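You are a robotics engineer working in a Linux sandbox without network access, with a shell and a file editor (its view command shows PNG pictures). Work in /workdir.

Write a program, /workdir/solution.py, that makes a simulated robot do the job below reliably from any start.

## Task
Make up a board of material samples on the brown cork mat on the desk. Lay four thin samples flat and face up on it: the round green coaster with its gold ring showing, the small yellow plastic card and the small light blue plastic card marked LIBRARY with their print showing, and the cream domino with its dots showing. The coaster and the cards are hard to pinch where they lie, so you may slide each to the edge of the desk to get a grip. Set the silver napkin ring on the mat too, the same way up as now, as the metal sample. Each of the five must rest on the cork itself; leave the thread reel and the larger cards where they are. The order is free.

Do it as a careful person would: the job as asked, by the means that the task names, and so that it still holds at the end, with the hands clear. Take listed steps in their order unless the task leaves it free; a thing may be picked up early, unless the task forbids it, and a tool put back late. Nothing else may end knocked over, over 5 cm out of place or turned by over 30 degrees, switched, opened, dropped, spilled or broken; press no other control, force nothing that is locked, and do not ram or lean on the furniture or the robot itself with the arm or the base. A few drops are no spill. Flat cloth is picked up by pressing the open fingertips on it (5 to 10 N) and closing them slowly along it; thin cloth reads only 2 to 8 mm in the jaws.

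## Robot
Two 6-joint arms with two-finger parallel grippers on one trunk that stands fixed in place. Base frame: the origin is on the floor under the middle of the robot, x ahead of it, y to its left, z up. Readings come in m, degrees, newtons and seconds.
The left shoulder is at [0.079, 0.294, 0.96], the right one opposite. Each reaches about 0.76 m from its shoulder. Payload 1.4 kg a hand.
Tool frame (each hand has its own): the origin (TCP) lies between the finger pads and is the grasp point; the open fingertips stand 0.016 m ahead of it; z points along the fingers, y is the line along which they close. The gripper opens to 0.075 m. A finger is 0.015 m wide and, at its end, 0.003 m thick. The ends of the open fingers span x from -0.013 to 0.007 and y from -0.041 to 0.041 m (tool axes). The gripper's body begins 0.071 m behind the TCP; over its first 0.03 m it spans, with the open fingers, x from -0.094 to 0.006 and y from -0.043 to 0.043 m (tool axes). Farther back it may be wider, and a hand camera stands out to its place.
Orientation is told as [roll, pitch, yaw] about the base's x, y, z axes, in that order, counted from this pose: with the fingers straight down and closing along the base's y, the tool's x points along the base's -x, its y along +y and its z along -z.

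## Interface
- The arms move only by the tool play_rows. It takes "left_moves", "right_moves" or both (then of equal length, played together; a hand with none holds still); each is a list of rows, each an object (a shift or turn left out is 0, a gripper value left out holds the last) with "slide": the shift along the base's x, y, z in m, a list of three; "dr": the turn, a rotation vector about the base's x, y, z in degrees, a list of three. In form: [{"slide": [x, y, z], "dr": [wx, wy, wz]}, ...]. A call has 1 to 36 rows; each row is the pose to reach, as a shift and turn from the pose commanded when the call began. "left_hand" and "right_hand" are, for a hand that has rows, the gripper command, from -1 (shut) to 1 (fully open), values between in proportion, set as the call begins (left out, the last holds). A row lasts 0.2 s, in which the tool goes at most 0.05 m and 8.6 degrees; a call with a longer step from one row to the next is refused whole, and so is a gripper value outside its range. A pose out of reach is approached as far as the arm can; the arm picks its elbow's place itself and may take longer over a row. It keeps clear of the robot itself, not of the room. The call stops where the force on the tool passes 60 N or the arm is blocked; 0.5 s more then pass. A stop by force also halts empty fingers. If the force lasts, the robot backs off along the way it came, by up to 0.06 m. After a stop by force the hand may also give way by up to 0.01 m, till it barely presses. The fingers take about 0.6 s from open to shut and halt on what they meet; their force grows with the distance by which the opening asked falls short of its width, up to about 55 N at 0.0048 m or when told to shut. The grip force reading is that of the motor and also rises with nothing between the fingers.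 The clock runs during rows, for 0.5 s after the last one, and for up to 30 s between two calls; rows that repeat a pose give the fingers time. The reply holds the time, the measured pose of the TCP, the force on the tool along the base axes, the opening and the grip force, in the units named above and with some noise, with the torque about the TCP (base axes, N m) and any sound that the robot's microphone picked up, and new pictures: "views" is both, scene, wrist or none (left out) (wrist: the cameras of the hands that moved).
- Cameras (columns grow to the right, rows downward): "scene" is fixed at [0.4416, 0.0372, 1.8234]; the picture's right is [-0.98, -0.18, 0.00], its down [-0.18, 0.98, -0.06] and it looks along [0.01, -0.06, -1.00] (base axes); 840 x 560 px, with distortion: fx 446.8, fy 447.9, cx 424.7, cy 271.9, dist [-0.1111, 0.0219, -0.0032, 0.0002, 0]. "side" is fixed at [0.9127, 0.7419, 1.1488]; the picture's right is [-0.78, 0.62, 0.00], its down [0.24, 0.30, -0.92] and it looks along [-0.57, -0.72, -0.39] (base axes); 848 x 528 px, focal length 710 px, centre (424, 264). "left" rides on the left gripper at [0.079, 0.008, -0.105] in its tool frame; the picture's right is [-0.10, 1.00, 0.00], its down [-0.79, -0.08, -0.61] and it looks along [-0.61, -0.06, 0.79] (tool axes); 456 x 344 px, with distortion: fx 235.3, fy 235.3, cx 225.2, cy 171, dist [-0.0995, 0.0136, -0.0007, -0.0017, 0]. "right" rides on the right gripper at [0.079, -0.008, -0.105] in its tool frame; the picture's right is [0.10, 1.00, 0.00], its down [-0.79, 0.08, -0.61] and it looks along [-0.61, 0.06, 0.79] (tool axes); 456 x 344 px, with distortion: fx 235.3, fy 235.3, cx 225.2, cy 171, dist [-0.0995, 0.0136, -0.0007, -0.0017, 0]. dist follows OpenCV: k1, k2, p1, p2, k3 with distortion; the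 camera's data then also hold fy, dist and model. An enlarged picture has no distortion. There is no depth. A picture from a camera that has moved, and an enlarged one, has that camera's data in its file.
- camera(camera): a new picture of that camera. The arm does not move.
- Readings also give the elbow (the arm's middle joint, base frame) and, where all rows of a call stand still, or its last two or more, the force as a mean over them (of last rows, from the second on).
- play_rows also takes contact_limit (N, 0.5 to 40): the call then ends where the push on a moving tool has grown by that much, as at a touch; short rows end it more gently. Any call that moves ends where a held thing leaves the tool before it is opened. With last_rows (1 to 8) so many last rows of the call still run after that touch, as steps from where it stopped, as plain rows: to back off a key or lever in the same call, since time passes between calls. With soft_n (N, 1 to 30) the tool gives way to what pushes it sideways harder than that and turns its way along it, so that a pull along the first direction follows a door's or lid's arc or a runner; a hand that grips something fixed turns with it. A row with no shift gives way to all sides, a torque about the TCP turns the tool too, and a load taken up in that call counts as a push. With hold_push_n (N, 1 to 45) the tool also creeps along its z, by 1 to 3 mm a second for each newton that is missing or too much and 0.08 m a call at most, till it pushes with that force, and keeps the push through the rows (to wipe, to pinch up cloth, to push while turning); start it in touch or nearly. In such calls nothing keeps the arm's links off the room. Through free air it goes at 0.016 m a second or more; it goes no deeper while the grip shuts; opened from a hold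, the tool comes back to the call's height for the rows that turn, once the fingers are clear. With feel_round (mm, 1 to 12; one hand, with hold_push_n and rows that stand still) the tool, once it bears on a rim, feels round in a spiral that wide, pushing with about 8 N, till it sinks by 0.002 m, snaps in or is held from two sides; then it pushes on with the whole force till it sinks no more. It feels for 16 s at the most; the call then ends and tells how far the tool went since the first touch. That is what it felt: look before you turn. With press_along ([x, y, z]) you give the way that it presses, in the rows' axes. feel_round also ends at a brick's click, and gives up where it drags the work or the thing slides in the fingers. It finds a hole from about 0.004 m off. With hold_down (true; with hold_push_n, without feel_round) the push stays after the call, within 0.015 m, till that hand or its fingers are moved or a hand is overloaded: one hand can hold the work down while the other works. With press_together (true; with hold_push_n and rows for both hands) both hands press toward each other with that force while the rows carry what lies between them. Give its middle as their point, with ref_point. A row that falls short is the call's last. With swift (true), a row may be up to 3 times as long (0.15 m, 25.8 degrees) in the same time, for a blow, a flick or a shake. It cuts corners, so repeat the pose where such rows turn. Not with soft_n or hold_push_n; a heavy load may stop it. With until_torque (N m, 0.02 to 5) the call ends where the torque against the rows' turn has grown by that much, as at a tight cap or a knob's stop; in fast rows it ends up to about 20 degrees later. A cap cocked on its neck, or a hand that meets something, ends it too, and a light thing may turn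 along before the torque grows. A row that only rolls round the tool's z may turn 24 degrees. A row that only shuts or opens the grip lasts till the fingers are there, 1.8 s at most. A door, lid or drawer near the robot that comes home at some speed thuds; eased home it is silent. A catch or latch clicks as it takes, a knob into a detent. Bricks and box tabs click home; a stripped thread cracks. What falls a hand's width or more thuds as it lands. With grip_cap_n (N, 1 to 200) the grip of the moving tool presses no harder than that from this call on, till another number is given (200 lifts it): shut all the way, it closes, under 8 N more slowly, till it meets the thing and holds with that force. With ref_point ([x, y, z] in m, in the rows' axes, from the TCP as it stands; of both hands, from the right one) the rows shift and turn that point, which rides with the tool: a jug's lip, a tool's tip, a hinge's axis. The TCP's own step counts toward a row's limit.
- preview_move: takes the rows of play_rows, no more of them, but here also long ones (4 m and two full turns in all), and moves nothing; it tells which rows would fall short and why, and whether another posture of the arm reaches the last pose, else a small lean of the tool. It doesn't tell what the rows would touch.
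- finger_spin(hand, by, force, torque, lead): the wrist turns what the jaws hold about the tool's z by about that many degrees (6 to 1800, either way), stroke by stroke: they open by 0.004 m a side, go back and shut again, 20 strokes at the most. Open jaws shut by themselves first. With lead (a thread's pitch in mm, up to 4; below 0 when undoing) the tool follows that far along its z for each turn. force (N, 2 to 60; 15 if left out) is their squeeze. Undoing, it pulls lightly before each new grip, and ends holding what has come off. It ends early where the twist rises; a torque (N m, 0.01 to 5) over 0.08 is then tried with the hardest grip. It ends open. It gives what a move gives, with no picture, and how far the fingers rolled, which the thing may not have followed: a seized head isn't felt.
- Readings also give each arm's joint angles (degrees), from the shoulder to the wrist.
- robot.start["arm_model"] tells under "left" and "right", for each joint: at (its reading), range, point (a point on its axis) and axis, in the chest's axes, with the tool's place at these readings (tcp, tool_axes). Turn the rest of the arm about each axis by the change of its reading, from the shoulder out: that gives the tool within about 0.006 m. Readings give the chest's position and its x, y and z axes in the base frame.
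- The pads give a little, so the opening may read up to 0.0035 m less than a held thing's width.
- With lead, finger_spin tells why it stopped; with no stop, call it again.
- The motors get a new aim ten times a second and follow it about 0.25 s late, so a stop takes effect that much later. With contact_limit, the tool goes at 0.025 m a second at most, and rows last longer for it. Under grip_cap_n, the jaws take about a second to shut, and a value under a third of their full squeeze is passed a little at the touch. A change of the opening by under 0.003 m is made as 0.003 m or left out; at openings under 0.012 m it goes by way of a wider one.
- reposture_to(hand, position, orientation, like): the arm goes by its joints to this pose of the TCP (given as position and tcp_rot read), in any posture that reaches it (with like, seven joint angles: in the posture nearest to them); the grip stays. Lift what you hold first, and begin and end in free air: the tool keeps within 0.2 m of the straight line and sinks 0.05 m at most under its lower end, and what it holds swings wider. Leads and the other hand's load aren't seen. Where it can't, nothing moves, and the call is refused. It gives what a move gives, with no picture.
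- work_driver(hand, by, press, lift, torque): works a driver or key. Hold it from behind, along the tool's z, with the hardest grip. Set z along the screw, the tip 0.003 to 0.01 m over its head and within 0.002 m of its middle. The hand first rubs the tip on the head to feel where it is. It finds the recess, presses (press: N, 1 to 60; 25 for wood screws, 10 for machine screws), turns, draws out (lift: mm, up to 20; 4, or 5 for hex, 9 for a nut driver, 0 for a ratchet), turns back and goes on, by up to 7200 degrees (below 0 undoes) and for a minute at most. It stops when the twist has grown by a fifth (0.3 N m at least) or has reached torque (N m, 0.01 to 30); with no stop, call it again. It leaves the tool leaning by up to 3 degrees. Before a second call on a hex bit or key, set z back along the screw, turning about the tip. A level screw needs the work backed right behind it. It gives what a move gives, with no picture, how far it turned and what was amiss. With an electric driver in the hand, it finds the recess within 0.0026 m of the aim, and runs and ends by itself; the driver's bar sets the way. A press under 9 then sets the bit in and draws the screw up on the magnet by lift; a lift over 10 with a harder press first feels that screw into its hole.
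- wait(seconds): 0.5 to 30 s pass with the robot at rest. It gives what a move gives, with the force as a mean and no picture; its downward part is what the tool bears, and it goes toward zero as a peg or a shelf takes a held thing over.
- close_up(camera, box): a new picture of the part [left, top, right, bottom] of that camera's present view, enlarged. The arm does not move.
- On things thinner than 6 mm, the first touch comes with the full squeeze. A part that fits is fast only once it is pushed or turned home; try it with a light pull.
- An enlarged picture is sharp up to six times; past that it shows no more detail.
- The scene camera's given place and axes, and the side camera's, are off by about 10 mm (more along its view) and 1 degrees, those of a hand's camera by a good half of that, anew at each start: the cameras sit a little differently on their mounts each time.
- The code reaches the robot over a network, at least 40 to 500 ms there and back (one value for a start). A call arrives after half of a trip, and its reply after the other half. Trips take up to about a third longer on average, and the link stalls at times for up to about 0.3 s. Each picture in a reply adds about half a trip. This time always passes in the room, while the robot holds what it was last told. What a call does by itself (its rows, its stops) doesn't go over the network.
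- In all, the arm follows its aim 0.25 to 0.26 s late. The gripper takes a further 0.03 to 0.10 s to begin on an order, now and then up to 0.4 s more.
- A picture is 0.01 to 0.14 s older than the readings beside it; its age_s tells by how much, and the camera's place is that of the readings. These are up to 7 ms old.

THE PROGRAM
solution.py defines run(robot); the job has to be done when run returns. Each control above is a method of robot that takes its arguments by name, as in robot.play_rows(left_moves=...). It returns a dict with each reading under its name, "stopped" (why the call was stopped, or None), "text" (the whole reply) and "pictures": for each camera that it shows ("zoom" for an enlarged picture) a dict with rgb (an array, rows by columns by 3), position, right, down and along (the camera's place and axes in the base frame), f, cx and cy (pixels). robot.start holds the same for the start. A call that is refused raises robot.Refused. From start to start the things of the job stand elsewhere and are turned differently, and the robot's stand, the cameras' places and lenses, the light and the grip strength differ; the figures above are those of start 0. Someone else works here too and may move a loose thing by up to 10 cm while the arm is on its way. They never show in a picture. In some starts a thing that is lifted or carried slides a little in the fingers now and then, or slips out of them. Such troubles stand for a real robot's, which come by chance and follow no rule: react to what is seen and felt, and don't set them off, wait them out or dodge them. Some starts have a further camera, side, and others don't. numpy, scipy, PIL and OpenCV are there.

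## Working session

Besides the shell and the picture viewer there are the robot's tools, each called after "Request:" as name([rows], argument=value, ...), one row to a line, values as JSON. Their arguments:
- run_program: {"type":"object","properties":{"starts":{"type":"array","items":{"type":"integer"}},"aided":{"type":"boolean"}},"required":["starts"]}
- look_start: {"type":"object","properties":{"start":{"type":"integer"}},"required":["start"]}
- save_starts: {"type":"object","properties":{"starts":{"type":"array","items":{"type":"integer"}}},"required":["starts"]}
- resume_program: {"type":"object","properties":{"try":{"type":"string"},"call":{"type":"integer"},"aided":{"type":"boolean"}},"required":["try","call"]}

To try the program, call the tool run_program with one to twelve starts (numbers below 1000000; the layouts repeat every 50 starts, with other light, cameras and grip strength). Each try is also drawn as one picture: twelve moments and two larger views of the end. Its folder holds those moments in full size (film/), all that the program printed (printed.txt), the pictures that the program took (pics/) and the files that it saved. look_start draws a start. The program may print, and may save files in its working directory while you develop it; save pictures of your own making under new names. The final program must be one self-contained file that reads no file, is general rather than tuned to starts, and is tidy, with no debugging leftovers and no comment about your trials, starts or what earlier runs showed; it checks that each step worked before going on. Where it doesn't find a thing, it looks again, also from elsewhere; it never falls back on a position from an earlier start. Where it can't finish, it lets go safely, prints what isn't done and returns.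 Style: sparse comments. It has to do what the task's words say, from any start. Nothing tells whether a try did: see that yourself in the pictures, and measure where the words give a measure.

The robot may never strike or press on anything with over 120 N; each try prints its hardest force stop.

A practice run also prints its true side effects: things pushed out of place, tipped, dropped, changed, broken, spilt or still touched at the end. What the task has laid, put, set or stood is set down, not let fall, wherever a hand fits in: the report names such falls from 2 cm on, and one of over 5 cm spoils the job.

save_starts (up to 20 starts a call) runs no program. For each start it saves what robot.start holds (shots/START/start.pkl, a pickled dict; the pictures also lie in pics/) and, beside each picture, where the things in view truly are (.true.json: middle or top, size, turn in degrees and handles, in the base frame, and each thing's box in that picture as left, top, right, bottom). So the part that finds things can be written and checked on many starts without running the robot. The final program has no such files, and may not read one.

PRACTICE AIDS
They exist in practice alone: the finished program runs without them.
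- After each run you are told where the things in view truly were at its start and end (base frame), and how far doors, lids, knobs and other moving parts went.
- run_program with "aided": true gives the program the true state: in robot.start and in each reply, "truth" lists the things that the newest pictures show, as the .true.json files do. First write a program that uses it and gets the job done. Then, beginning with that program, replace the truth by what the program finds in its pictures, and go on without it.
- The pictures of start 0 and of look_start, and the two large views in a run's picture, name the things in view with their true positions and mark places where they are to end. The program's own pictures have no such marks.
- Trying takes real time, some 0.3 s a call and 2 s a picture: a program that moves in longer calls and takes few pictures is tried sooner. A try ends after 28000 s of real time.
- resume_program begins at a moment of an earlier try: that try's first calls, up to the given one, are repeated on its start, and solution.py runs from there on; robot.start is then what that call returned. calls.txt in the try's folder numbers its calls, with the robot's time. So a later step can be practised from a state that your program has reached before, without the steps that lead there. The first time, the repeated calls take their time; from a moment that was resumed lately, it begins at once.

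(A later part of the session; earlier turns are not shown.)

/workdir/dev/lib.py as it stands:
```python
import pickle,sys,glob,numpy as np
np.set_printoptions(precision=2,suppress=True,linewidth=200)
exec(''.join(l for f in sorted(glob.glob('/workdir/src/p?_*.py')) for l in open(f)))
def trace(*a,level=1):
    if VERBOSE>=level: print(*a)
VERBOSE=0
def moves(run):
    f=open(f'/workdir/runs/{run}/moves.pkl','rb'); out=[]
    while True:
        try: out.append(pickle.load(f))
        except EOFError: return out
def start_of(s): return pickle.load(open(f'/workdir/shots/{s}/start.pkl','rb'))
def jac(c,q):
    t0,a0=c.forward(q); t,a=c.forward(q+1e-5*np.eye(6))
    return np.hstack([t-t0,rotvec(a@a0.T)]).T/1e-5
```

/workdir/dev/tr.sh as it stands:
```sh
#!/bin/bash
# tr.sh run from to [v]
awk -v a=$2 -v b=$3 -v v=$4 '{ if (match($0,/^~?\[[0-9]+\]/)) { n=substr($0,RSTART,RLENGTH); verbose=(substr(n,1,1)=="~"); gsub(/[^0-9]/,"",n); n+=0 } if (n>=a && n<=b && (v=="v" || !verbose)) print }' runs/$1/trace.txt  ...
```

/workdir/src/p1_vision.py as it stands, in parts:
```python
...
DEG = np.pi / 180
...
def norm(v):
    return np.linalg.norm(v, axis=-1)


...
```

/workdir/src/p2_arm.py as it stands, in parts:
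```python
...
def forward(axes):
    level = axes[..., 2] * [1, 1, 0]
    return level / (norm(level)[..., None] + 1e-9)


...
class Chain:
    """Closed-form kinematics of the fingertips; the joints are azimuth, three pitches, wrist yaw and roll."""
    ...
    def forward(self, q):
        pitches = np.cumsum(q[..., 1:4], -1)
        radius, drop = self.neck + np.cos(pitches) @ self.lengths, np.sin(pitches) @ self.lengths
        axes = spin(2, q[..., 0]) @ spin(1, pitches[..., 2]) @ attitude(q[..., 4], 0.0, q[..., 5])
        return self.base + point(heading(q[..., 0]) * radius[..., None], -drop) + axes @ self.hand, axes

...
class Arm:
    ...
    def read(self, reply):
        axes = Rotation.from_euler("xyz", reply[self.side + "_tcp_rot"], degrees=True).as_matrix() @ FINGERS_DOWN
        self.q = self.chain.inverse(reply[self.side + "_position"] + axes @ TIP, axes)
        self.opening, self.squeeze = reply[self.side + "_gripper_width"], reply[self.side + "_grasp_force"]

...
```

```bash
cd /workdir && for s in 2 3 4 5 6 7 8 9; do echo "== $s"; grep -E '^\[[0-9]+\] (GRASP|grasped|lowered)' runs/009_start$s/trace.txt | sed -E 's/  +/ /g' | cut -c1-150; done
```

```text
== 2
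[237] GRASP domino right 0.048 56.0 -0.6996 [ 25.47 -26.57 50.03 29.92 -10.76 10.33]
[249] GRASP domino right 0.048 56.0 -0.6994 [ 25.45 -26.55 50.03 29.88 -10.77 10.31]
[254] lowered [-5.24 -1.32 1.2 ]
[255] grasped 0.0469 57.8 [-1.98 1.64 2.14]
[271] GRASP ring left 0.045 50.0 -0.7802 [ -0.51 -25.65 50.24 23.06 -2.55 1.77]
[277] lowered [-0.75 -1.19 0.58]
[278] grasped 0.0433 57.5 [ 0.97 -1.7 0.48]
== 3
[248] GRASP domino right 0.024 50.0 -0.7242 [ 4.43 -36.18 73.09 9.08 -16.12 17.28]
[259] GRASP domino right 0.024 50.0 -0.7242 [ 4.43 -36.18 73.09 9.08 -16.12 17.28]
[264] lowered [-4.57 0.93 0.1 ]
[265] grasped 0.023 54.9 [-0.28 0.59 1.51]
[281] GRASP ring left 0.045 60.0 -0.5615 [ -3.65 -26.19 47.74 36.75 2.08 2.09]
[286] lowered [-1.92 -1.08 -3.24]
[287] grasped 0.0434 54.9 [ 1.27 -1.07 -2.35]
== 4
[246] GRASP domino right 0.024 46.0 -1.28 [ 14.97 -16.8 35.4 37.6 29.77 -37.45]
[256] GRASP domino right 0.024 46.0 -1.29 [ 14.96 -16.81 35.34 37.66 29.81 -37.5 ]
[261] lowered [-2.65 -1.43 0.82]
[262] grasped 0.023 56.0 [ 1.21 -1.15 1.48]
[280] GRASP ring left 0.045 62.0 -0.4561 [ 10.46 -55.7 104.89 9.64 2.97 1.41]
[285] lowered [-0.979 0.0163 -0.5209]
[286] grasped 0.0437 56.4 [-1.08 -0.54 -1.34]
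== 5
[186] GRASP domino right 0.048 58.0 -1.11 [ 9.43 -26.85 49.78 38.44 -7.8 15.19]
[196] GRASP domino right 0.048 58.0 -1.12 [ 9.46 -26.81 49.66 38.47 -7.87 15.37]
[202] lowered [-3.19 -0.74 1.79]
[203] grasped 0.047 57.7 [-2.01 1.29 1.88]
[218] GRASP ring left 0.045 62.0 -0.4572 [-16.34 -45.37 83.41 26.09 -1.11 1.65]
[224] lowered [ 1.53 -0.21 2.27]
[225] grasped 0.0437 58.4 [ 1.95 -0.07 1.92]
== 6
[222] GRASP domino right 0.024 46.0 -0.8986 [ 19.12 -19.04 42.47 21.71 2.72 0.66]
[234] GRASP domino right 0.024 46.0 -0.899 [ 19.15 -19.06 42.47 21.7 2.67 0.75]
[239] lowered [-4.53 -1.99 0.63]
[240] grasped 0.023 59.2 [-1.49 -1.21 1.39]
[257] GRASP ring left 0.045 44.0 -0.9549 [ 8.93 -21.78 48.15 16.24 -0.22 1.9 ]
[263] lowered [-5.17 -0.95 -4.23]
[264] grasped 0.0437 58.6 [-2.87 -0.39 -3.18]
== 7
[307] GRASP domino right 0.024 44.0 -2.34 [ 5.63 -10.21 20.6 53.79 35.95 -47.67]
[320] GRASP ring left 0.045 62.0 -0.4519 [ 2.53 -35.98 67.12 29.15 -1.05 0.44]
[325] lowered [-0.8319 -0.017 0.3595]
[326] grasped 0.0413 52.7 [-1.16 0.08 -0.24]
[340] GRASP domino right 0.024 44.0 -2.3 [ 5.55 -10.38 21.27 53.36 36.03 -47.58]
[345] lowered [-0.36 -1.67 2.14]
[346] grasped 0.0233 53.5 [ 2.93 -2.44 1.98]
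== 8
[201] GRASP domino right 0.048 48.0 -0.9289 [ 15.85 -24.25 49.03 25.66 -6.53 7.22]
[213] GRASP domino right 0.048 48.0 -0.9309 [ 15.93 -24.21 48.9 25.72 -6.62 7.32]
[219] lowered [-3.29 -0.53 0.59]
[220] grasped 0.0469 57.4 [-0.6117 -0.2555 0.87 ]
[235] GRASP ring left 0.045 62.0 -0.4509 [ 6.14 -31.62 55.85 38.21 0.12 0.22]
[241] lowered [-2.55 0.08 -1.69]
[242] grasped 0.0409 57.3 [-2.45 -0.41 -2.29]
== 9
[210] GRASP domino right 0.048 46.0 -1.18 [ 19.88 -19.1 39.68 27.67 -15.76 16.27]
[221] GRASP domino right 0.048 46.0 -1.19 [ 19.88 -19.11 39.56 27.71 -15.78 16.23]
[226] lowered [-2.36 -0.06 0.83]
[227] grasped 0.0471 56.6 [-1.35 0.83 1.11]
[245] GRASP ring left 0.045 62.0 -0.4588 [ -3.26 -44.78 82.33 23.64 -0.42 2.03]
[251] lowered [-0.4541 0.5038 -0.7034]
[252] grasped 0.0411 56.8 [-0.4548 0.3087 -0.6039]
```

```bash
cd /workdir && dev/tr.sh 009_start7 320 366 v | grep -v layout | cut -c1-170
```

```text
[320] survey [0.9999 0.0117] 0.4733 mat:0.586,0.009,175 domino:0.671,-0.155,-118 ring:0.601,0.329,0 reel:0.696,-0.293,0 coaster:0.542,-0.018,90 yellow card:0.662,0.034,22
[320] GRASP ring left 0.045 62.0 -0.4519 [ 2.53 -35.98 67.12 29.15 -1.05 0.44]
~[320] travel left [ 2.61 -47.57 71.04 36.81 -1.09 0.51] arch 0.0 0
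~[321] play left 564.6 [0.5859 0.3261 0.8124] w 0.0749 0.1 F [-10.1, -0.2, 1.3]
[322] sight left [('mat', 44, 0.5), ('yellow card', 20, 0.9)] [ 1.39 -1.55 487.56] [ 39.75 18.12 -11.73]
[322] ring score 0.8473
[322] there? ring [-1. 1.]
~[323] play left 566.8 [0.6057 0.3295 0.7751] w 0.0749 0.0 F [-5.2, 0.5, 0.8]
~[323] miss [-1.04 0.1 -0.23]
[323] reached [0.6057 0.3291 0.7751] miss [-1.04 0.1 -0.23]
[324] ring score 0.8576
[324] there? ring [1. 0.]
~[325] play left 569.3 [0.6058 0.33 0.7436] w 0.0749 0.1 F [-1.0, 0.1, 1.4]
[325] lowered [-0.8319 -0.017 0.3595]
[326] TRUE napkin ring (0.587, 0.321, 0.742) -64.0 0
~[326] play left 570.9 [0.6056 0.329 0.7431] w 0.0413 52.7 F [-2.4, -0.6, 2.5]
[326] grasped 0.0413 52.7 [-1.16 0.08 -0.24]
[327] TRUE napkin ring (0.586, 0.321, 0.75) -64.0 0
~[327] play left 572.1 [0.6045 0.329 0.7522] w 0.0413 52.7 F [-1.6, 0.2, -2.9]
[328] TRUE napkin ring (0.592, 0.067, 0.75) -88.0 1
~[328] play left 577.9 [0.6064 0.0711 0.7573] w 0.041 50.9 F [-8.4, 4.7, 0.7]
[329] follow mat 141 0.7778 [-0.0598 0.034 -0.0123]
[329] there? mat [-0.0598 0.034 ]
[330] sight left [('coaster', 26, 0.88), ('yellow card', 17, 0.76), ('blue card', 43, 0.91)] [ 1.34 0.44 -1.33] [-0.8507 0.0766 0.1911]
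[330] SET ring [ 0.6031 0.0734 -0.3927] 62.0 [-24.1 -23.99 41.26 43. 0.64 -3.35]
[331] TRUE napkin ring (0.593, 0.067, 0.75) -88.0 0
~[331] play left 579.2 [0.6099 0.0724 0.7579] w 0.041 51.4 F [-3.6, 2.5, 2.0]
~[331] miss [1.04 0.1 1.63]
[331] reached [0.6094 0.0713 0.758 ] miss [1.04 0.1 1.63]
[332] TRUE napkin ring (0.593, 0.066, 0.75) -88.0 0
~[332] play left 580.8 [0.6092 0.0708 0.7573] w 0.041 51.4 F [0.4, 0.3, 5.4]
[333] TRUE napkin ring (0.593, 0.067, 0.749) -88.0 0
~[333] play left 582.7 [0.6094 0.0718 0.7585] w 0.044 0.0 F [-0.5, -0.2, -0.3]
~[334] play left 583.7 [0.6087 0.0728 0.7564] w 0.075 0.1 F [2.7, -0.6, 0.1]
~[335] play left 585.3 [0.6067 0.0712 0.7812] w 0.075 0.1 F [1.8, -0.6, -2.0]
~[335] travel left [ 49.41 -91.66 99.32 72.37 -0.77 4.35] arch 0.0 0
~[336] play left 591.3 [0.2415 0.5056 0.9367] w 0.075 0.0 F [3.1, 2.0, 0.7]
[340] survey [0.9999 0.0117] 0.4733 mat:0.586,0.009,175 domino:0.671,-0.155,-118 reel:0.696,-0.293,0 coaster:0.542,-0.018,90 yellow card:0.663,0.034,22 blue card:0.522,0.
[340] GRASP domino right 0.024 44.0 -2.3 [ 5.55 -10.38 21.27 53.36 36.03 -47.58]
~[340] travel right [ 2.87 -22.95 30.28 58.8 37.3 -50.58] arch 0.0 0
~[341] play right 598.5 [ 0.6562 -0.1812 0.8083] w 0.054 0.1 F [-8.9, -0.3, -0.1]
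[342] sight right [('mat', 103, 0.65), ('coaster', 33, 0.85), ('yellow card', 37, 0.78), ('blue card', 27, 0.81)] [2.01 2.06 0.99] [-0.3358 0.5263 -0.6606]
[342] there? domino [-2.1 -5.14]
~[343] play right 601.5 [ 0.6695 -0.1597 0.7513] w 0.054 0.1 F [-6.3, -1.1, 1.7]
~[343] miss [ 0.6028 -0.4069 0.8065]
[343] reached [ 0.6695 -0.1595 0.7514] miss [ 0.6028 -0.4069 0.8065]
[344] there? domino None
~[345] play right 603.4 [ 0.6689 -0.1623 0.7408] w 0.0538 0.0 F [5.2, 0.4, 3.8]
[345] lowered [-0.36 -1.67 2.14]
[346] TRUE domino (0.665, -0.161, 0.733) 59.0 4
~[346] play right 605.0 [ 0.6718 -0.1616 0.7406] w 0.0233 53.5 F [-8.4, -0.7, 2.9]
[346] grasped 0.0233 53.5 [ 2.93 -2.44 1.98]
[347] TRUE domino (0.657, -0.157, 0.735) 60.0 5
~[347] play right 606.2 [ 0.6645 -0.1584 0.7425] w 0.0233 53.5 F [-4.5, -1.1, -2.0]
[348] TRUE domino (0.638, -0.048, 0.757) 21.0 3
~[348] play right 613.9 [ 0.6478 -0.0474 0.7575] w 0.0232 52.7 F [-6.4, -3.0, 1.7]
[349] follow mat 113 0.4914 [-0.1473 -0.1182 0.0005]
[349] there? mat None
[353] survey [0.9999 0.0117] 0.4733 mat:0.586,0.008,176 reel:0.696,-0.293,0 yellow card:0.663,0.034,22 blue card:0.522,0.070,0 ring:0.606,0.073,0
[354] TRUE domino (0.638, -0.048, 0.757) 22.0 3
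[354] sight right [('mat', 86, 0.35), ('coaster', 25, 0.0), ('yellow card', 57, 0.67)] [12.12 17.57 40. ] [-30.34 44.47 6. ]
[354] SET domino [ 0.65 -0.04 -2.75] 44.0 [ 23.56 -23.79 50.24 21.35 -1.18 -0.44]
[355] TRUE domino (0.643, -0.047, 0.753) 21.0 3
~[355] play right 616.9 [ 0.6537 -0.0479 0.7547] w 0.0231 52.7 F [0.4, -0.2, 1.6]
~[355] miss [3.58 0.85 3.06]
[356] TRUE domino (0.632, -0.05, 0.741) 22.0 3
~[356] play right 617.7 [ 0.6427 -0.0497 0.7431] w 0.0231 52.5 F [-6.0, -2.0, 1.6]
~[356] miss [-6.75 -2.78 -8.82]
[357] TRUE domino (0.639, -0.048, 0.749) 21.0 3
~[357] play right 618.5 [ 0.649 -0.0458 0.7508] w 0.0231 53.7 F [-0.9, -1.1, -2.1]
~[357] miss [-0.07 -0.04 -1.23]
[357] reached [ 0.6493 -0.047 0.7504] miss [-0.07 -0.04 -1.23]
[358] TRUE domino (0.637, -0.05, 0.74) 21.0 3
~[358] play right 619.9 [ 0.6473 -0.051 0.7405] w 0.0231 53.4 F [-3.4, -1.0, 2.6]
[359] TRUE coaster (0.53, -0.023, 0.738) -177.0 0
[359] TRUE expired card (0.651, 0.028, 0.736) 22.0 0
[359] TRUE domino (0.637, -0.049, 0.739) 20.0 0
~[359] play right 621.3 [ 0.6467 -0.0476 0.7414] w 0.0236 3.5 F [-2.0, -1.3, 2.4]
~[360] play right 622.3 [ 0.6462 -0.0449 0.7422] w 0.0537 0.1 F [-0.5, -0.7, 1.7]
~[361] play right 624.1 [ 0.6515 -0.0499 0.7814] w 0.0537 0.1 F [1.4, -0.2, -2.0]
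~[361] travel right [-49.42 -91.67 99.33 72.36 0.77 -4.36] arch 0.0 0
~[362] play right 630.5 [ 0.2442 -0.5071 0.9362] w 0.0747 0.1 F [2.8, -2.5, 1.1]
[366] survey [0.9999 0.0117] 0.4733 mat:0.586,0.008,175 reel:0.696,-0.293,0 coaster:0.542,-0.018,90 yellow card:0.663,0.033,22 blue card:0.522,0.070,0 ring:0.606,0.072,0 
[366] cpu 54.11
```

```bash
cd /workdir && cat > /tmp/lag.py <<'E'
exec(open('/workdir/dev/lib.py').read())
import matplotlib
E
python3 /tmp/lag.py; cat > dev/lag.py <<'E'
exec(open('/workdir/dev/lib.py').read())
def data(run,side):
    M=[m for m in moves(run) if m['side']==side]; out=[]
    s=int(run.split('start')[1]); c=Chain(start_of(s%50),side)
    for a,b in zip(M,M[1:]):
        if b['aims'] is None: continue
        A=b['aims']; tip=c.forward(b['q'])[0]
        way=np.zeros(6)
        for j in range(6):
            d=np.diff(A[:,j]); nz=np.flatnonzero(abs(d)>1e-5)
            if not len(nz): continue
            sg=np.sign(d[nz[-1]]); k=nz[-1]
            while k>0 and d[k-1]*sg>=-1e-5: k-=1
            run_=abs(A[-1,j]-A[k,j])
            if run_>3*DEG or (k==0 and (b['q'][j]-a['q'][j])*sg>0.15*DEG): way[j]=sg
        out.append((b['n'],b['q'],A[-1]-b['q'],way,tip[2],b['q']-a['q'],A[-1]-A[-2],len(A)))
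    return list(map(np.array,zip(*out)))
if __name__=='__main__':
  for run in ['009_start7','009_start3','009_start4','009_start9']:
    for side in ['right','left']:
        n,q,lag,way,z,dq,last,cnt=data(run,side)
        lev=np.cos(np.cumsum(q[:,1:4],-1))*[7.5,4.6,1.4]; tau=np.zeros_like(q); tau[:,1:4]=np.cumsum(lev[:,::-1],-1)[:,::-1]
        line=f'{run} {side[0]}'
        for j in range(6):
            ok=(way[:,j]!=0)&(z>0.765)
            X=np.column_stack([np.ones(ok.sum()),way[ok,j]]); y=lag[ok,j]/DEG
            c0=np.linalg.lstsq(X,y,rcond=None)[0]; r0=y-X@c0
            line+=f' | {ok.sum()} {c0} sd{r0.std():.2f}'
            if 1<=j<=3:
                X=np.column_stack([X,tau[ok,j],way[ok,j]*abs(tau[ok,j])]); c=np.linalg.lstsq(X,y,rcond=None)[0]; line+=f' {c} {(y-X@c).std():.2f}'
        print(line)
E
python3 dev/lag.py
```

```text
009_start7 r | 51 [-0.01  0.21] sd0.08 | 52 [-0.13  0.68] sd0.21 [-0.18  0.17 -0.01  0.06] 0.15 | 49 [0.06 0.32] sd0.20 [-0.36  0.62  0.09 -0.06] 0.19 | 53 [-0.13  0.39] sd0.26 [-0.11  0.24  0.04  0.27] 0.25 | 42 [-0.03  0.38] sd0.16 | 50 [-0.03  0.26] sd0.17
009_start7 l | 24 [0.03 0.21] sd0.08 | 28 [-0.01  0.62] sd0.27 [ 0.83  1.11 -0.09 -0.05] 0.23 | 26 [-0.15  0.37] sd0.49 [ 0.04  0.46 -0.04 -0.02] 0.49 | 28 [0.01 0.29] sd0.37 [ 0.44 -0.42 -0.39  0.96] 0.31 | 20 [-0.02  0.37] sd0.15 | 24 [0.06 0.29] sd0.22
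009_start3 r | 52 [-0.    0.21] sd0.11 | 61 [0.02 0.72] sd0.25 [-0.05  0.08 -0.01  0.08] 0.16 | 54 [-0.02  0.31] sd0.32 [ 0.04  0.32 -0.01 -0.  ] 0.32 | 59 [-0.16  0.48] sd0.36 [-0.33  0.59  0.24 -0.13] 0.35 | 45 [-0.02  0.31] sd0.20 | 45 [-0.08  0.17] sd0.34
009_start3 l | 22 [0.02 0.25] sd0.13 | 25 [-0.15  0.71] sd0.23 [-0.37 -0.04  0.01  0.09] 0.14 | 24 [0.11 0.35] sd0.28 [0.07 0.27 0.01 0.02] 0.27 | 25 [-0.06  0.26] sd0.31 [-0.19  0.18  0.26  0.2 ] 0.28 | 21 [-0.    0.32] sd0.12 | 22 [0.06 0.21] sd0.18
009_start4 r | 33 [-0.03  0.21] sd0.09 | 39 [0.06 0.65] sd0.26 [ 0.14  0.19 -0.02  0.06] 0.17 | 38 [-0.06  0.36] sd0.23 [-0.18 -0.    0.03  0.08] 0.22 | 38 [-0.13  0.34] sd0.31 [ 0.19  0.02 -0.37  0.37] 0.28 | 26 [0.03 0.31] sd0.16 | 33 [0.06 0.34] sd0.19
009_start4 l | 27 [-0.03  0.2 ] sd0.12 | 32 [0.03 0.65] sd0.30 [ 0.09  0.14 -0.02  0.07] 0.24 | 33 [-0.09  0.29] sd0.41 [-0.18  0.16  0.02  0.03] 0.41 | 34 [-0.05  0.25] sd0.38 [ 0.12 -0.14 -0.17  0.63] 0.35 | 25 [-0.04  0.34] sd0.26 | 27 [-0.02  0.21] sd0.21
009_start9 r | 33 [-0.05  0.19] sd0.12 | 40 [0.02 0.62] sd0.33 [-0.13 -0.29 -0.    0.11] 0.20 | 34 [-0.15  0.36] sd0.27 [-0.36  0.13  0.04  0.05] 0.26 | 38 [0.04 0.22] sd0.21 [ 0.14  0.17 -0.14  0.04] 0.20 | 31 [-0.03  0.27] sd0.18 | 32 [-0.05  0.27] sd0.17
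009_start9 l | 24 [-0.03  0.15] sd0.15 | 26 [-0.12  0.62] sd0.26 [ 0.17  0.49 -0.04  0.03] 0.22 | 26 [0.03 0.23] sd0.42 [-0.88  0.94  0.19 -0.15] 0.42 | 27 [-0.12  0.2 ] sd0.40 [-0.01  0.26 -0.28 -0.2 ] 0.39 | 25 [0.08 0.32] sd0.16 | 24 [0.02 0.23] sd0.24Traceback (most recent call last):
  File "/tmp/lag.py", line 2, in <module>
    import matplotlib
ModuleNotFoundError: No module named 'matplotlib'
```

```bash
cd /workdir && cat > /tmp/a.py <<'E'
exec(open('/workdir/dev/lib.py').read())
def show(run,a,b):
    prev=None
    for m in moves(run):
        if a<=m['n']<=b and m['aims'] is not None:
            A=m['aims']
            print(m['n'],len(A),'daim',(A[-1]-A[0])/DEG,'dq',(m['q']-prev['q'])/DEG,'lag',(A[-1]-m['q'])/DEG)
            print('        model',m['lag'][0]/DEG,m['lag'][1]/DEG, 'q',(m['q']/DEG).round())
        prev=m
show('009_start7',343,358)
E
python3 /tmp/a.py; cat runs/009_start*/trace.txt | grep -E '^~\[[0-9]+\]   miss|reached' | python3 -c "
import sys,re,numpy as np
seq=[];cur=[]
for l in sys.stdin:
    v=np.linalg.norm([float(x) for x in re.findall(r'miss \[(.*)\]',l)[0].split()])
    if 'reached' in l:
        if abs(cur[-1]-v)>0.02: cur.append(v)
        seq.append(cur);cur=[]
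    else: cur.append(v)
print(len(seq),np.bincount([len(s) for s in seq]))
print('first',np.percentile([s[0] for s in seq],[50,75,90,99]))
print([np.round(s,1).tolist() for s in seq if len(s)>2])
"
```

```text
343 11 daim [ 2.63 11.04 -8.58 -4.26 -1.98  3.69] dq [ 2.51 10.55 -7.73 -4.39 -1.1   2.9 ] lag [ 0.31  1.   -0.91 -0.08 -0.57  0.59]
        model [-0.23 -0.99 -0.03 -0.79 -0.38 -0.31] [0.23 0.57 1.17 0.24 0.32 0.26] q [  6. -12.  23.  54.  36. -48.]
345 6 daim [-0.29  2.04 -0.09 -0.51 -0.6   0.16] dq [-0.13  2.07 -2.2   0.89 -0.57  0.83] lag [ 0.14  0.98  1.21 -1.47 -0.6  -0.08]
        model [-0.23 -0.99 -0.47 -0.44 -0.48 -0.31] [0.27 0.79 1.17 0.24 0.32 0.43] q [  5. -10.  20.  55.  36. -47.]
347 4 daim [ 0.23 -3.67  1.3   1.    1.38 -0.82] dq [ 0.27 -1.52  2.33  0.44  0.39 -0.73] lag [ 0.14 -1.72  1.09 -0.74  0.58 -0.01]
        model [-0.23 -0.99 -0.47 -0.44 -0.48 -0.31] [0.27 0.79 1.17 0.24 0.32 0.43] q [  6. -11.  22.  55.  36. -48.]
348 33 daim [ 18.14 -11.78  26.93 -30.83 -38.15  47.93] dq [ 17.95 -14.32  28.76 -31.78 -36.93  47.5 ] lag [ 0.33  0.82 -0.74  0.21 -0.65  0.42]
        model [-0.23 -0.99 -0.47 -0.44 -0.48 -0.31] [0.27 0.79 1.17 0.24 0.32 0.43] q [ 24. -26.  51.  23.  -1.  -0.]
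355 3 daim [-0.39  0.99 -0.07 -1.66 -0.06 -0.14] dq [-0.1   1.11 -0.73 -1.39 -0.39  0.01] lag [ 0.04  0.7  -0.09 -0.06 -0.31  0.28]
        model [-0.23 -0.99 -0.55 -0.44 -0.53 -0.31] [0.29 0.8  1.17 0.23 0.32 0.43] q [ 24. -24.  50.  22.  -1.  -0.]
356 2 daim [-0.05 -1.05  1.73  0.67  0.93 -0.16] dq [-0.1   0.04  1.41  0.76  0.58 -0.01] lag [ 0.09 -0.39  0.23 -0.15  0.03  0.13]
        model [-0.23 -0.99 -0.32 -0.25 -0.42 -0.31] [0.29 0.75 1.17 0.23 0.32 0.43] q [ 23. -24.  51.  22.  -1.  -0.]
357 2 daim [ 0.3  -0.8  -1.5  -0.48 -0.82 -0.12] dq [ 0.22 -0.   -1.13 -0.27 -0.44 -0.05] lag [ 0.17 -1.19 -0.14 -0.36 -0.35  0.05]
        model [-0.23 -0.99 -0.32 -0.25 -0.42 -0.31] [0.29 0.75 0.7  0.04 0.18 0.43] q [ 24. -24.  50.  22.  -1.  -0.]
358 5 daim [-0.47  3.13  0.84 -0.09  0.33  0.07] dq [-0.25  0.93  0.01 -0.04 -0.04  0.03] lag [-0.05  1.01  0.69 -0.42  0.02  0.09]
        model [-0.23 -1.09 -0.23 -0.31 -0.38 -0.31] [0.29 0.75 0.7  0.04 0.18 0.43] q [ 23. -23.  50.  22.  -1.  -0.]
153 [  0 100  35  10   8]
first [1.59483541 2.30008695 3.13004645 6.36075289]
[[3.6, 3.3, 0.5], [6.8, 3.1, 3.1, 0.9], [2.7, 1.8, 1.9, 0.8], [2.5, 2.1, 2.7, 1.7], [6.0, 2.3, 1.5], [4.6, 4.1, 2.0, 3.8], [1.5, 4.5, 1.0], [3.4, 2.7, 1.9], [2.8, 2.5, 2.6, 4.6], [1.7, 1.9, 0.9], [2.8, 4.8, 1.6], [2.5, 5.4, 2.4, 6.6], [4.8, 11.4, 1.2], [3.2, 2.3, 1.6], [6.8, 2.0, 1.4], [1.7, 2.2, 1.3], [2.0, 2.1, 3.8, 1.4], [2.2, 3.6, 3.0, 1.8]]
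```

```bash
cd /workdir && cat > /tmp/a.py <<'E'
__name__='x'
exec(open('/workdir/dev/lag.py').read())
D=[]
for s in range(2,10):
  for side in ['right','left']:
    n,q,lag,way,z,dq,last,cnt=data(f'009_start{s}',side)
    lev=np.cos(np.cumsum(q[:,1:4],-1))*[7.5,4.6,1.4]; tau=np.zeros_like(q); tau[:,1:4]=np.cumsum(lev[:,::-1],-1)[:,::-1]
    D.append((np.full(len(n),s),q,lag/DEG,way,z,dq/DEG,last/DEG,cnt,tau))
S,q,lag,way,z,dq,last,cnt,tau=[np.concatenate(x) for x in zip(*D)]
for j in range(6):
    ok=(way[:,j]!=0)&(z>0.755)
    y=(lag*way)[:,j]
    print('J',j+1)
    for name,v in (('dq',abs(dq[:,j])),('last',abs(last[:,j])),('tau',tau[:,j]),('elbow',q[:,2]/DEG),('way',way[:,j])):
        if np.ptp(v)==0: continue
        e=np.unique(np.percentile(v[ok],[0,10,25,50,75,90,100])); e[-1]+=1e-6
        if name=='way': e=np.array([-1,0,2])
        print('  ',name,' '.join(f'[{a:.2f}]{np.median(y[ok&(v>=a)&(v<b)]):.2f}±{y[ok&(v>=a)&(v<b)].std():.2f}' for a,b in zip(e,e[1:])))
    print('   start',[round(float(np.median(y[ok&(S==s)])),2) for s in range(2,10)])
E
python3 /tmp/a.py
```

```text
J 1
   dq [0.15]0.09±0.13 [0.31]0.20±0.11 [2.22]0.21±0.11 [29.84]0.21±0.12 [66.03]0.21±0.11 [87.63]0.19±0.10
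   last [0.00]0.11±0.13 [0.02]0.20±0.10 [0.08]0.21±0.10 [0.24]0.20±0.12 [0.38]0.21±0.11 [0.53]0.23±0.14
   elbow [17.54]0.20±0.08 [42.25]0.20±0.09 [60.10]0.20±0.11 [87.88]0.21±0.14 [99.82]0.19±0.12 [120.71]0.19±0.15
   way [-1.00]0.21±0.12 [0.00]0.19±0.11
   start [0.18, 0.21, 0.19, 0.23, 0.22, 0.2, 0.2, 0.18]
J 2
   dq [0.17]0.69±0.31 [1.00]0.74±0.26 [4.16]0.85±0.31 [13.34]0.55±0.23 [45.03]0.57±0.25 [56.11]0.61±0.26
   last [0.00]0.57±0.24 [0.07]0.58±0.31 [0.14]0.65±0.26 [0.24]0.68±0.27 [0.49]0.78±0.31 [0.77]0.80±0.33
   tau [2.06]0.36±0.19 [4.55]0.54±0.17 [5.02]0.64±0.23 [8.99]0.80±0.26 [10.73]0.79±0.29 [11.71]0.80±0.37
   elbow [17.54]0.75±0.42 [40.18]0.78±0.27 [59.44]0.79±0.28 [82.35]0.60±0.21 [99.52]0.55±0.23 [119.61]0.47±0.22
   way [-1.00]0.67±0.31 [0.00]0.65±0.26
   start [0.67, 0.74, 0.69, 0.59, 0.69, 0.64, 0.67, 0.65]
J 3
   dq [0.15]0.34±0.31 [0.72]0.31±0.63 [4.03]0.36±0.35 [19.17]0.36±0.28 [41.10]0.33±0.36 [66.57]0.42±0.39
   last [0.00]0.13±0.34 [0.05]0.32±0.24 [0.10]0.34±0.33 [0.19]0.35±0.36 [0.39]0.44±0.59 [0.95]0.49±0.40
   tau [0.74]0.25±0.27 [3.55]0.37±0.28 [4.46]0.41±0.35 [4.80]0.35±0.32 [4.97]0.32±0.62 [5.22]0.35±0.44
   elbow [17.54]0.49±0.83 [38.75]0.38±0.42 [58.78]0.35±0.31 [84.11]0.35±0.25 [99.78]0.38±0.30 [120.86]0.34±0.23
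   way [-1.00]0.42±0.46 [0.00]0.29±0.29
   start [0.35, 0.33, 0.31, 0.37, 0.41, 0.34, 0.4, 0.35]
J 4
   dq [0.15]0.32±0.38 [1.04]0.28±0.35 [4.82]0.24±0.39 [21.29]0.28±0.29 [43.35]0.40±0.34 [63.29]0.46±0.46
   last [0.00]0.13±0.31 [0.05]0.29±0.28 [0.12]0.31±0.35 [0.29]0.34±0.44 [0.58]0.25±0.36 [0.95]0.42±0.33
   tau [-0.65]0.20±0.40 [0.24]0.29±0.17 [0.27]0.24±0.43 [0.62]0.28±0.38 [0.92]0.47±0.32 [1.11]0.38±0.36
   elbow [17.54]0.24±0.55 [38.75]0.30±0.34 [59.78]0.28±0.31 [82.95]0.27±0.23 [99.52]0.40±0.43 [120.21]0.45±0.43
   way [-1.00]0.37±0.40 [0.00]0.26±0.33
   start [0.29, 0.34, 0.22, 0.29, 0.34, 0.29, 0.35, 0.23]
J 5
   dq [0.16]0.30±0.18 [0.49]0.29±0.29 [1.36]0.25±0.15 [7.93]0.32±0.17 [30.20]0.38±0.18 [60.99]0.52±0.15
   last [0.00]0.21±0.28 [0.01]0.26±0.17 [0.03]0.31±0.16 [0.09]0.34±0.17 [0.26]0.43±0.23 [0.54]0.42±0.18
   elbow [17.78]0.31±0.17 [41.67]0.32±0.18 [59.69]0.35±0.20 [87.75]0.28±0.19 [99.70]0.37±0.23 [121.18]0.37±0.29
   way [-1.00]0.32±0.22 [0.00]0.32±0.20
   start [0.31, 0.29, 0.32, 0.37, 0.32, 0.39, 0.29, 0.29]
J 6
   dq [0.15]0.20±0.16 [0.50]0.25±0.23 [2.82]0.15±0.28 [8.68]0.22±0.24 [49.36]0.33±0.20 [109.57]0.39±0.14
   last [0.00]0.13±0.31 [0.02]0.13±0.25 [0.05]0.20±0.18 [0.13]0.30±0.21 [0.37]0.32±0.22 [0.86]0.39±0.21
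   elbow [17.54]0.27±0.15 [41.92]0.18±0.18 [59.81]0.26±0.19 [90.08]0.21±0.21 [99.97]0.29±0.39 [121.27]0.32±0.23
   way [-1.00]0.24±0.23 [0.00]0.24±0.25
   start [0.23, 0.21, 0.24, 0.26, 0.27, 0.23, 0.23, 0.28]
```

```bash
cd /workdir && cat > /tmp/a.py <<'E'
exec(open('/workdir/dev/lib.py').read())
# replay a backlash model over the aims and compare with the readings
R=[]
for s in range(2,10):
  for side in ['right','left']:
    M=[m for m in moves(f'009_start{s}') if m['side']==side]; c=Chain(start_of(s),side)
    for a,b in zip(M,M[1:]):
        if b['aims'] is None: continue
        R.append((c,a,b,jac(c,b['q'])))
def tau(q):
    lev=np.cos(np.cumsum(q[1:4]))*[7.5,4.6,1.4]; t=np.zeros(6); t[1:4]=np.cumsum(lev[::-1])[::-1]; return abs(t)
def pred(a,b,f):
    q=a['q'].copy()
    for A in b['aims'][1:]:
        lo,hi=f(a,A); q=np.clip(q,A-hi,A-lo)
    return q
def fixed(k=1):
    def f(a,A):
        h=k*(np.array([.2,.25,.2,.22,.3,.22])+tau(A)*[0,.052,.035,.1,0,0])*DEG; return -h,h
    return f
for name,f in (('learned',lambda a,A:a['lag']),('fixed',fixed()),('.8',fixed(.8)),('1.2',fixed(1.2))):
    E=np.array([np.r_[(J@(b['q']-pred(a,b,f)))[:3]*1000,len(b['aims']),norm(J[:3]@(b['q']-a['q'])),b['q'][2]/DEG] for c,a,b,J in R if c.forward(b['q'])[0][2]>0.755 and c.forward(b['q'])[0][2]<0.84 and c.forward(a['q'])[0][2]>0.75])
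    for lab,m in (('corr',E[:,3]==2),('short',(E[:,3]>2)&(E[:,4]<0.02)),('mid',(E[:,4]>0.02)&(E[:,4]<0.1)),('long',E[:,4]>0.1)):
        print(name,lab,m.sum(),np.percentile(norm(E[m,:3]),[50,75,90]),E[m,:3].mean(0))
E
python3 /tmp/a.py
```

```text
learned corr 31 [2.47 3.56 4.54] [-0.61 -0.16 -1.29]
learned short 73 [2.04 2.87 6.12] [-0.09 -0.15  0.39]
learned mid 130 [2.18 3.32 4.46] [-0.21 -0.07 -1.19]
learned long 129 [2.25 3.43 4.21] [-0.27 -0.21 -0.54]
fixed corr 31 [2.55 3.57 5.  ] [-0.65  0.04 -1.83]
fixed short 73 [2.41 3.65 5.44] [-0.6  -0.14 -1.02]
fixed mid 130 [2.19 2.97 3.56] [-0.84 -0.08 -1.75]
fixed long 129 [2.02 2.66 3.45] [-0.74 -0.14 -1.41]
.8 corr 31 [2.62 4.39 6.29] [-0.75  0.06 -2.06]
.8 short 73 [2.17 3.36 5.32] [-0.5  -0.07 -0.3 ]
.8 mid 130 [2.88 3.91 4.47] [-0.92 -0.08 -2.14]
.8 long 129 [1.77 2.37 3.36] [-0.69 -0.22 -0.7 ]
1.2 corr 31 [2.54 3.24 4.37] [-0.53  0.06 -1.54]
1.2 short 73 [2.97 4.28 5.9 ] [-0.69 -0.19 -1.74]
1.2 mid 130 [2.04 2.98 4.28] [-0.76 -0.07 -1.36]
1.2 long 129 [2.72 3.34 4.28] [-0.8  -0.06 -2.13]
```

```bash
cd /workdir && cat >> /tmp/a.py <<'E'
print()
Q=[(c,a,b,J,np.array([tau(A) for A in b['aims']])) for c,a,b,J in R if 0.755<c.forward(b['q'])[0][2]<0.86 and c.forward(a['q'])[0][2]>0.75]
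def model(v,a,b,T):
    q=a['q'].copy()
    H=(v[:6]+T*np.r_[0,v[6:9],0,0])*DEG; B=(np.r_[0,v[9:12],0,0]+T*np.r_[0,v[12:15],0,0])*DEG
    for A,h,bb in zip(b['aims'][1:],H[1:],B[1:]): q=np.clip(q,A-h+bb,A+h+bb)
    return q
def res(v): return np.concatenate([(J@(b['q']-model(v,a,b,T)))*[1000,1000,1000,100,100,100] for c,a,b,J,T in Q])
v0=np.r_[.2,.25,.2,.22,.3,.22,.052,.035,.1,0,0,0,0,0,0]
for mask in (np.ones(15),np.r_[np.ones(7),0,0,0,0,0,1,0,0],np.r_[np.ones(9),0,0,0,1,1,1]):
    fit=least_squares(lambda v:np.r_[res(v*mask),v-v0],v0,loss='soft_l1'); v=fit.x*mask
    np.set_printoptions(precision=3); print(v)
    E=np.array([np.r_[(J@(b['q']-model(v,a,b,T)))[:3]*1000,len(b['aims']),norm(J[:3]@(b['q']-a['q'])),b['q'][2]/DEG] for c,a,b,J,T in Q])
    for lab,m in (('corr',E[:,3]==2),('short',(E[:,3]>2)&(E[:,4]<0.02)),('mid',(E[:,4]>0.02)&(E[:,4]<0.1)),('long',E[:,4]>0.1)):
        print(lab,m.sum(),np.percentile(norm(E[m,:3]),[50,75,90]),E[m,:3].mean(0))
E
python3 /tmp/a.py | tail -16
```

```text
[0.193 0.018 0.163 0.137 0.306 0.19  0.078 0.04  0.162 0.136 0.086 0.001 0.001 0.002 0.017]
corr 31 [2.002 2.5   2.952] [ 0.016  0.133 -0.343]
short 73 [1.931 2.967 3.883] [-0.045  0.015  0.326]
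mid 131 [1.284 1.814 2.539] [0.034 0.201 0.009]
long 130 [1.426 1.849 2.749] [-0.03   0.005 -0.058]
[ 0.194 -0.034  0.334  0.279  0.295  0.189  0.082  0.     0.     0.     0.     0.     0.021  0.     0.   ]
corr 31 [1.951 2.456 2.861] [-0.275  0.123 -0.337]
short 73 [1.924 2.992 4.364] [-0.215 -0.056  0.539]
mid 131 [1.376 2.037 2.65 ] [-0.312  0.111  0.123]
long 130 [1.483 2.019 2.906] [-0.401 -0.066 -0.   ]
[ 0.193 -0.035  0.15   0.15   0.308  0.189  0.084  0.044  0.147  0.     0.     0.     0.014  0.015  0.066]
corr 31 [2.054 2.474 2.902] [ 0.046  0.125 -0.299]
short 73 [1.975 2.954 3.917] [-0.051  0.024  0.319]
mid 131 [1.314 1.969 2.493] [ 0.     0.195 -0.015]
long 130 [1.416 1.771 2.752] [-0.066 -0.014 -0.131]
```

```bash
cd /workdir && cat > /tmp/b.py <<'E'
exec(open('/workdir/dev/lib.py').read())
def tau(q):
    lev=np.cos(np.cumsum(q[1:4]))*[7.5,4.6,1.4]; t=np.zeros(6); t[1:4]=np.cumsum(lev[::-1])[::-1]; return abs(t)
def half(q): return (np.array([.19,.02,.16,.14,.31,.19])+tau(q)*[0,.078,.04,.16,0,0])*DEG
B=np.array([0,.14,.09,0,0,0])*DEG
def pred(q,A,r=0):
    q=q-r
    for x in A[1:]: q=np.clip(q,x-half(x)+B,x+half(x)+B)
    return q+r
R=[]
for s in range(2,10):
  for side in ['right','left']:
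    M=[m for m in moves(f'009_start{s}') if m['side']==side]; c=Chain(start_of(s),side)
    for o,a,b in zip(M,M[1:],M[2:]):
        if b['aims'] is None or a['aims'] is None: continue
        if len(b['aims'])==2: R.append((c,a,b,jac(c,b['q']),a['q']-pred(o['q'],a['aims'])))
for k in (0,.3,.5,.7,1):
    E=np.array([(J@(b['q']-pred(a['q'],b['aims'],k*r)))[:3]*1000 for c,a,b,J,r in R]); print(k,len(E),np.percentile(norm(E),[50,75,90]))
E
python3 /tmp/b.py
```

```text
0 86 [1.47 2.18 2.75]
0.3 86 [1.39 2.13 2.85]
0.5 86 [1.44 2.22 2.95]
0.7 86 [1.54 2.53 3.29]
1 86 [1.7  2.8  3.58]
```

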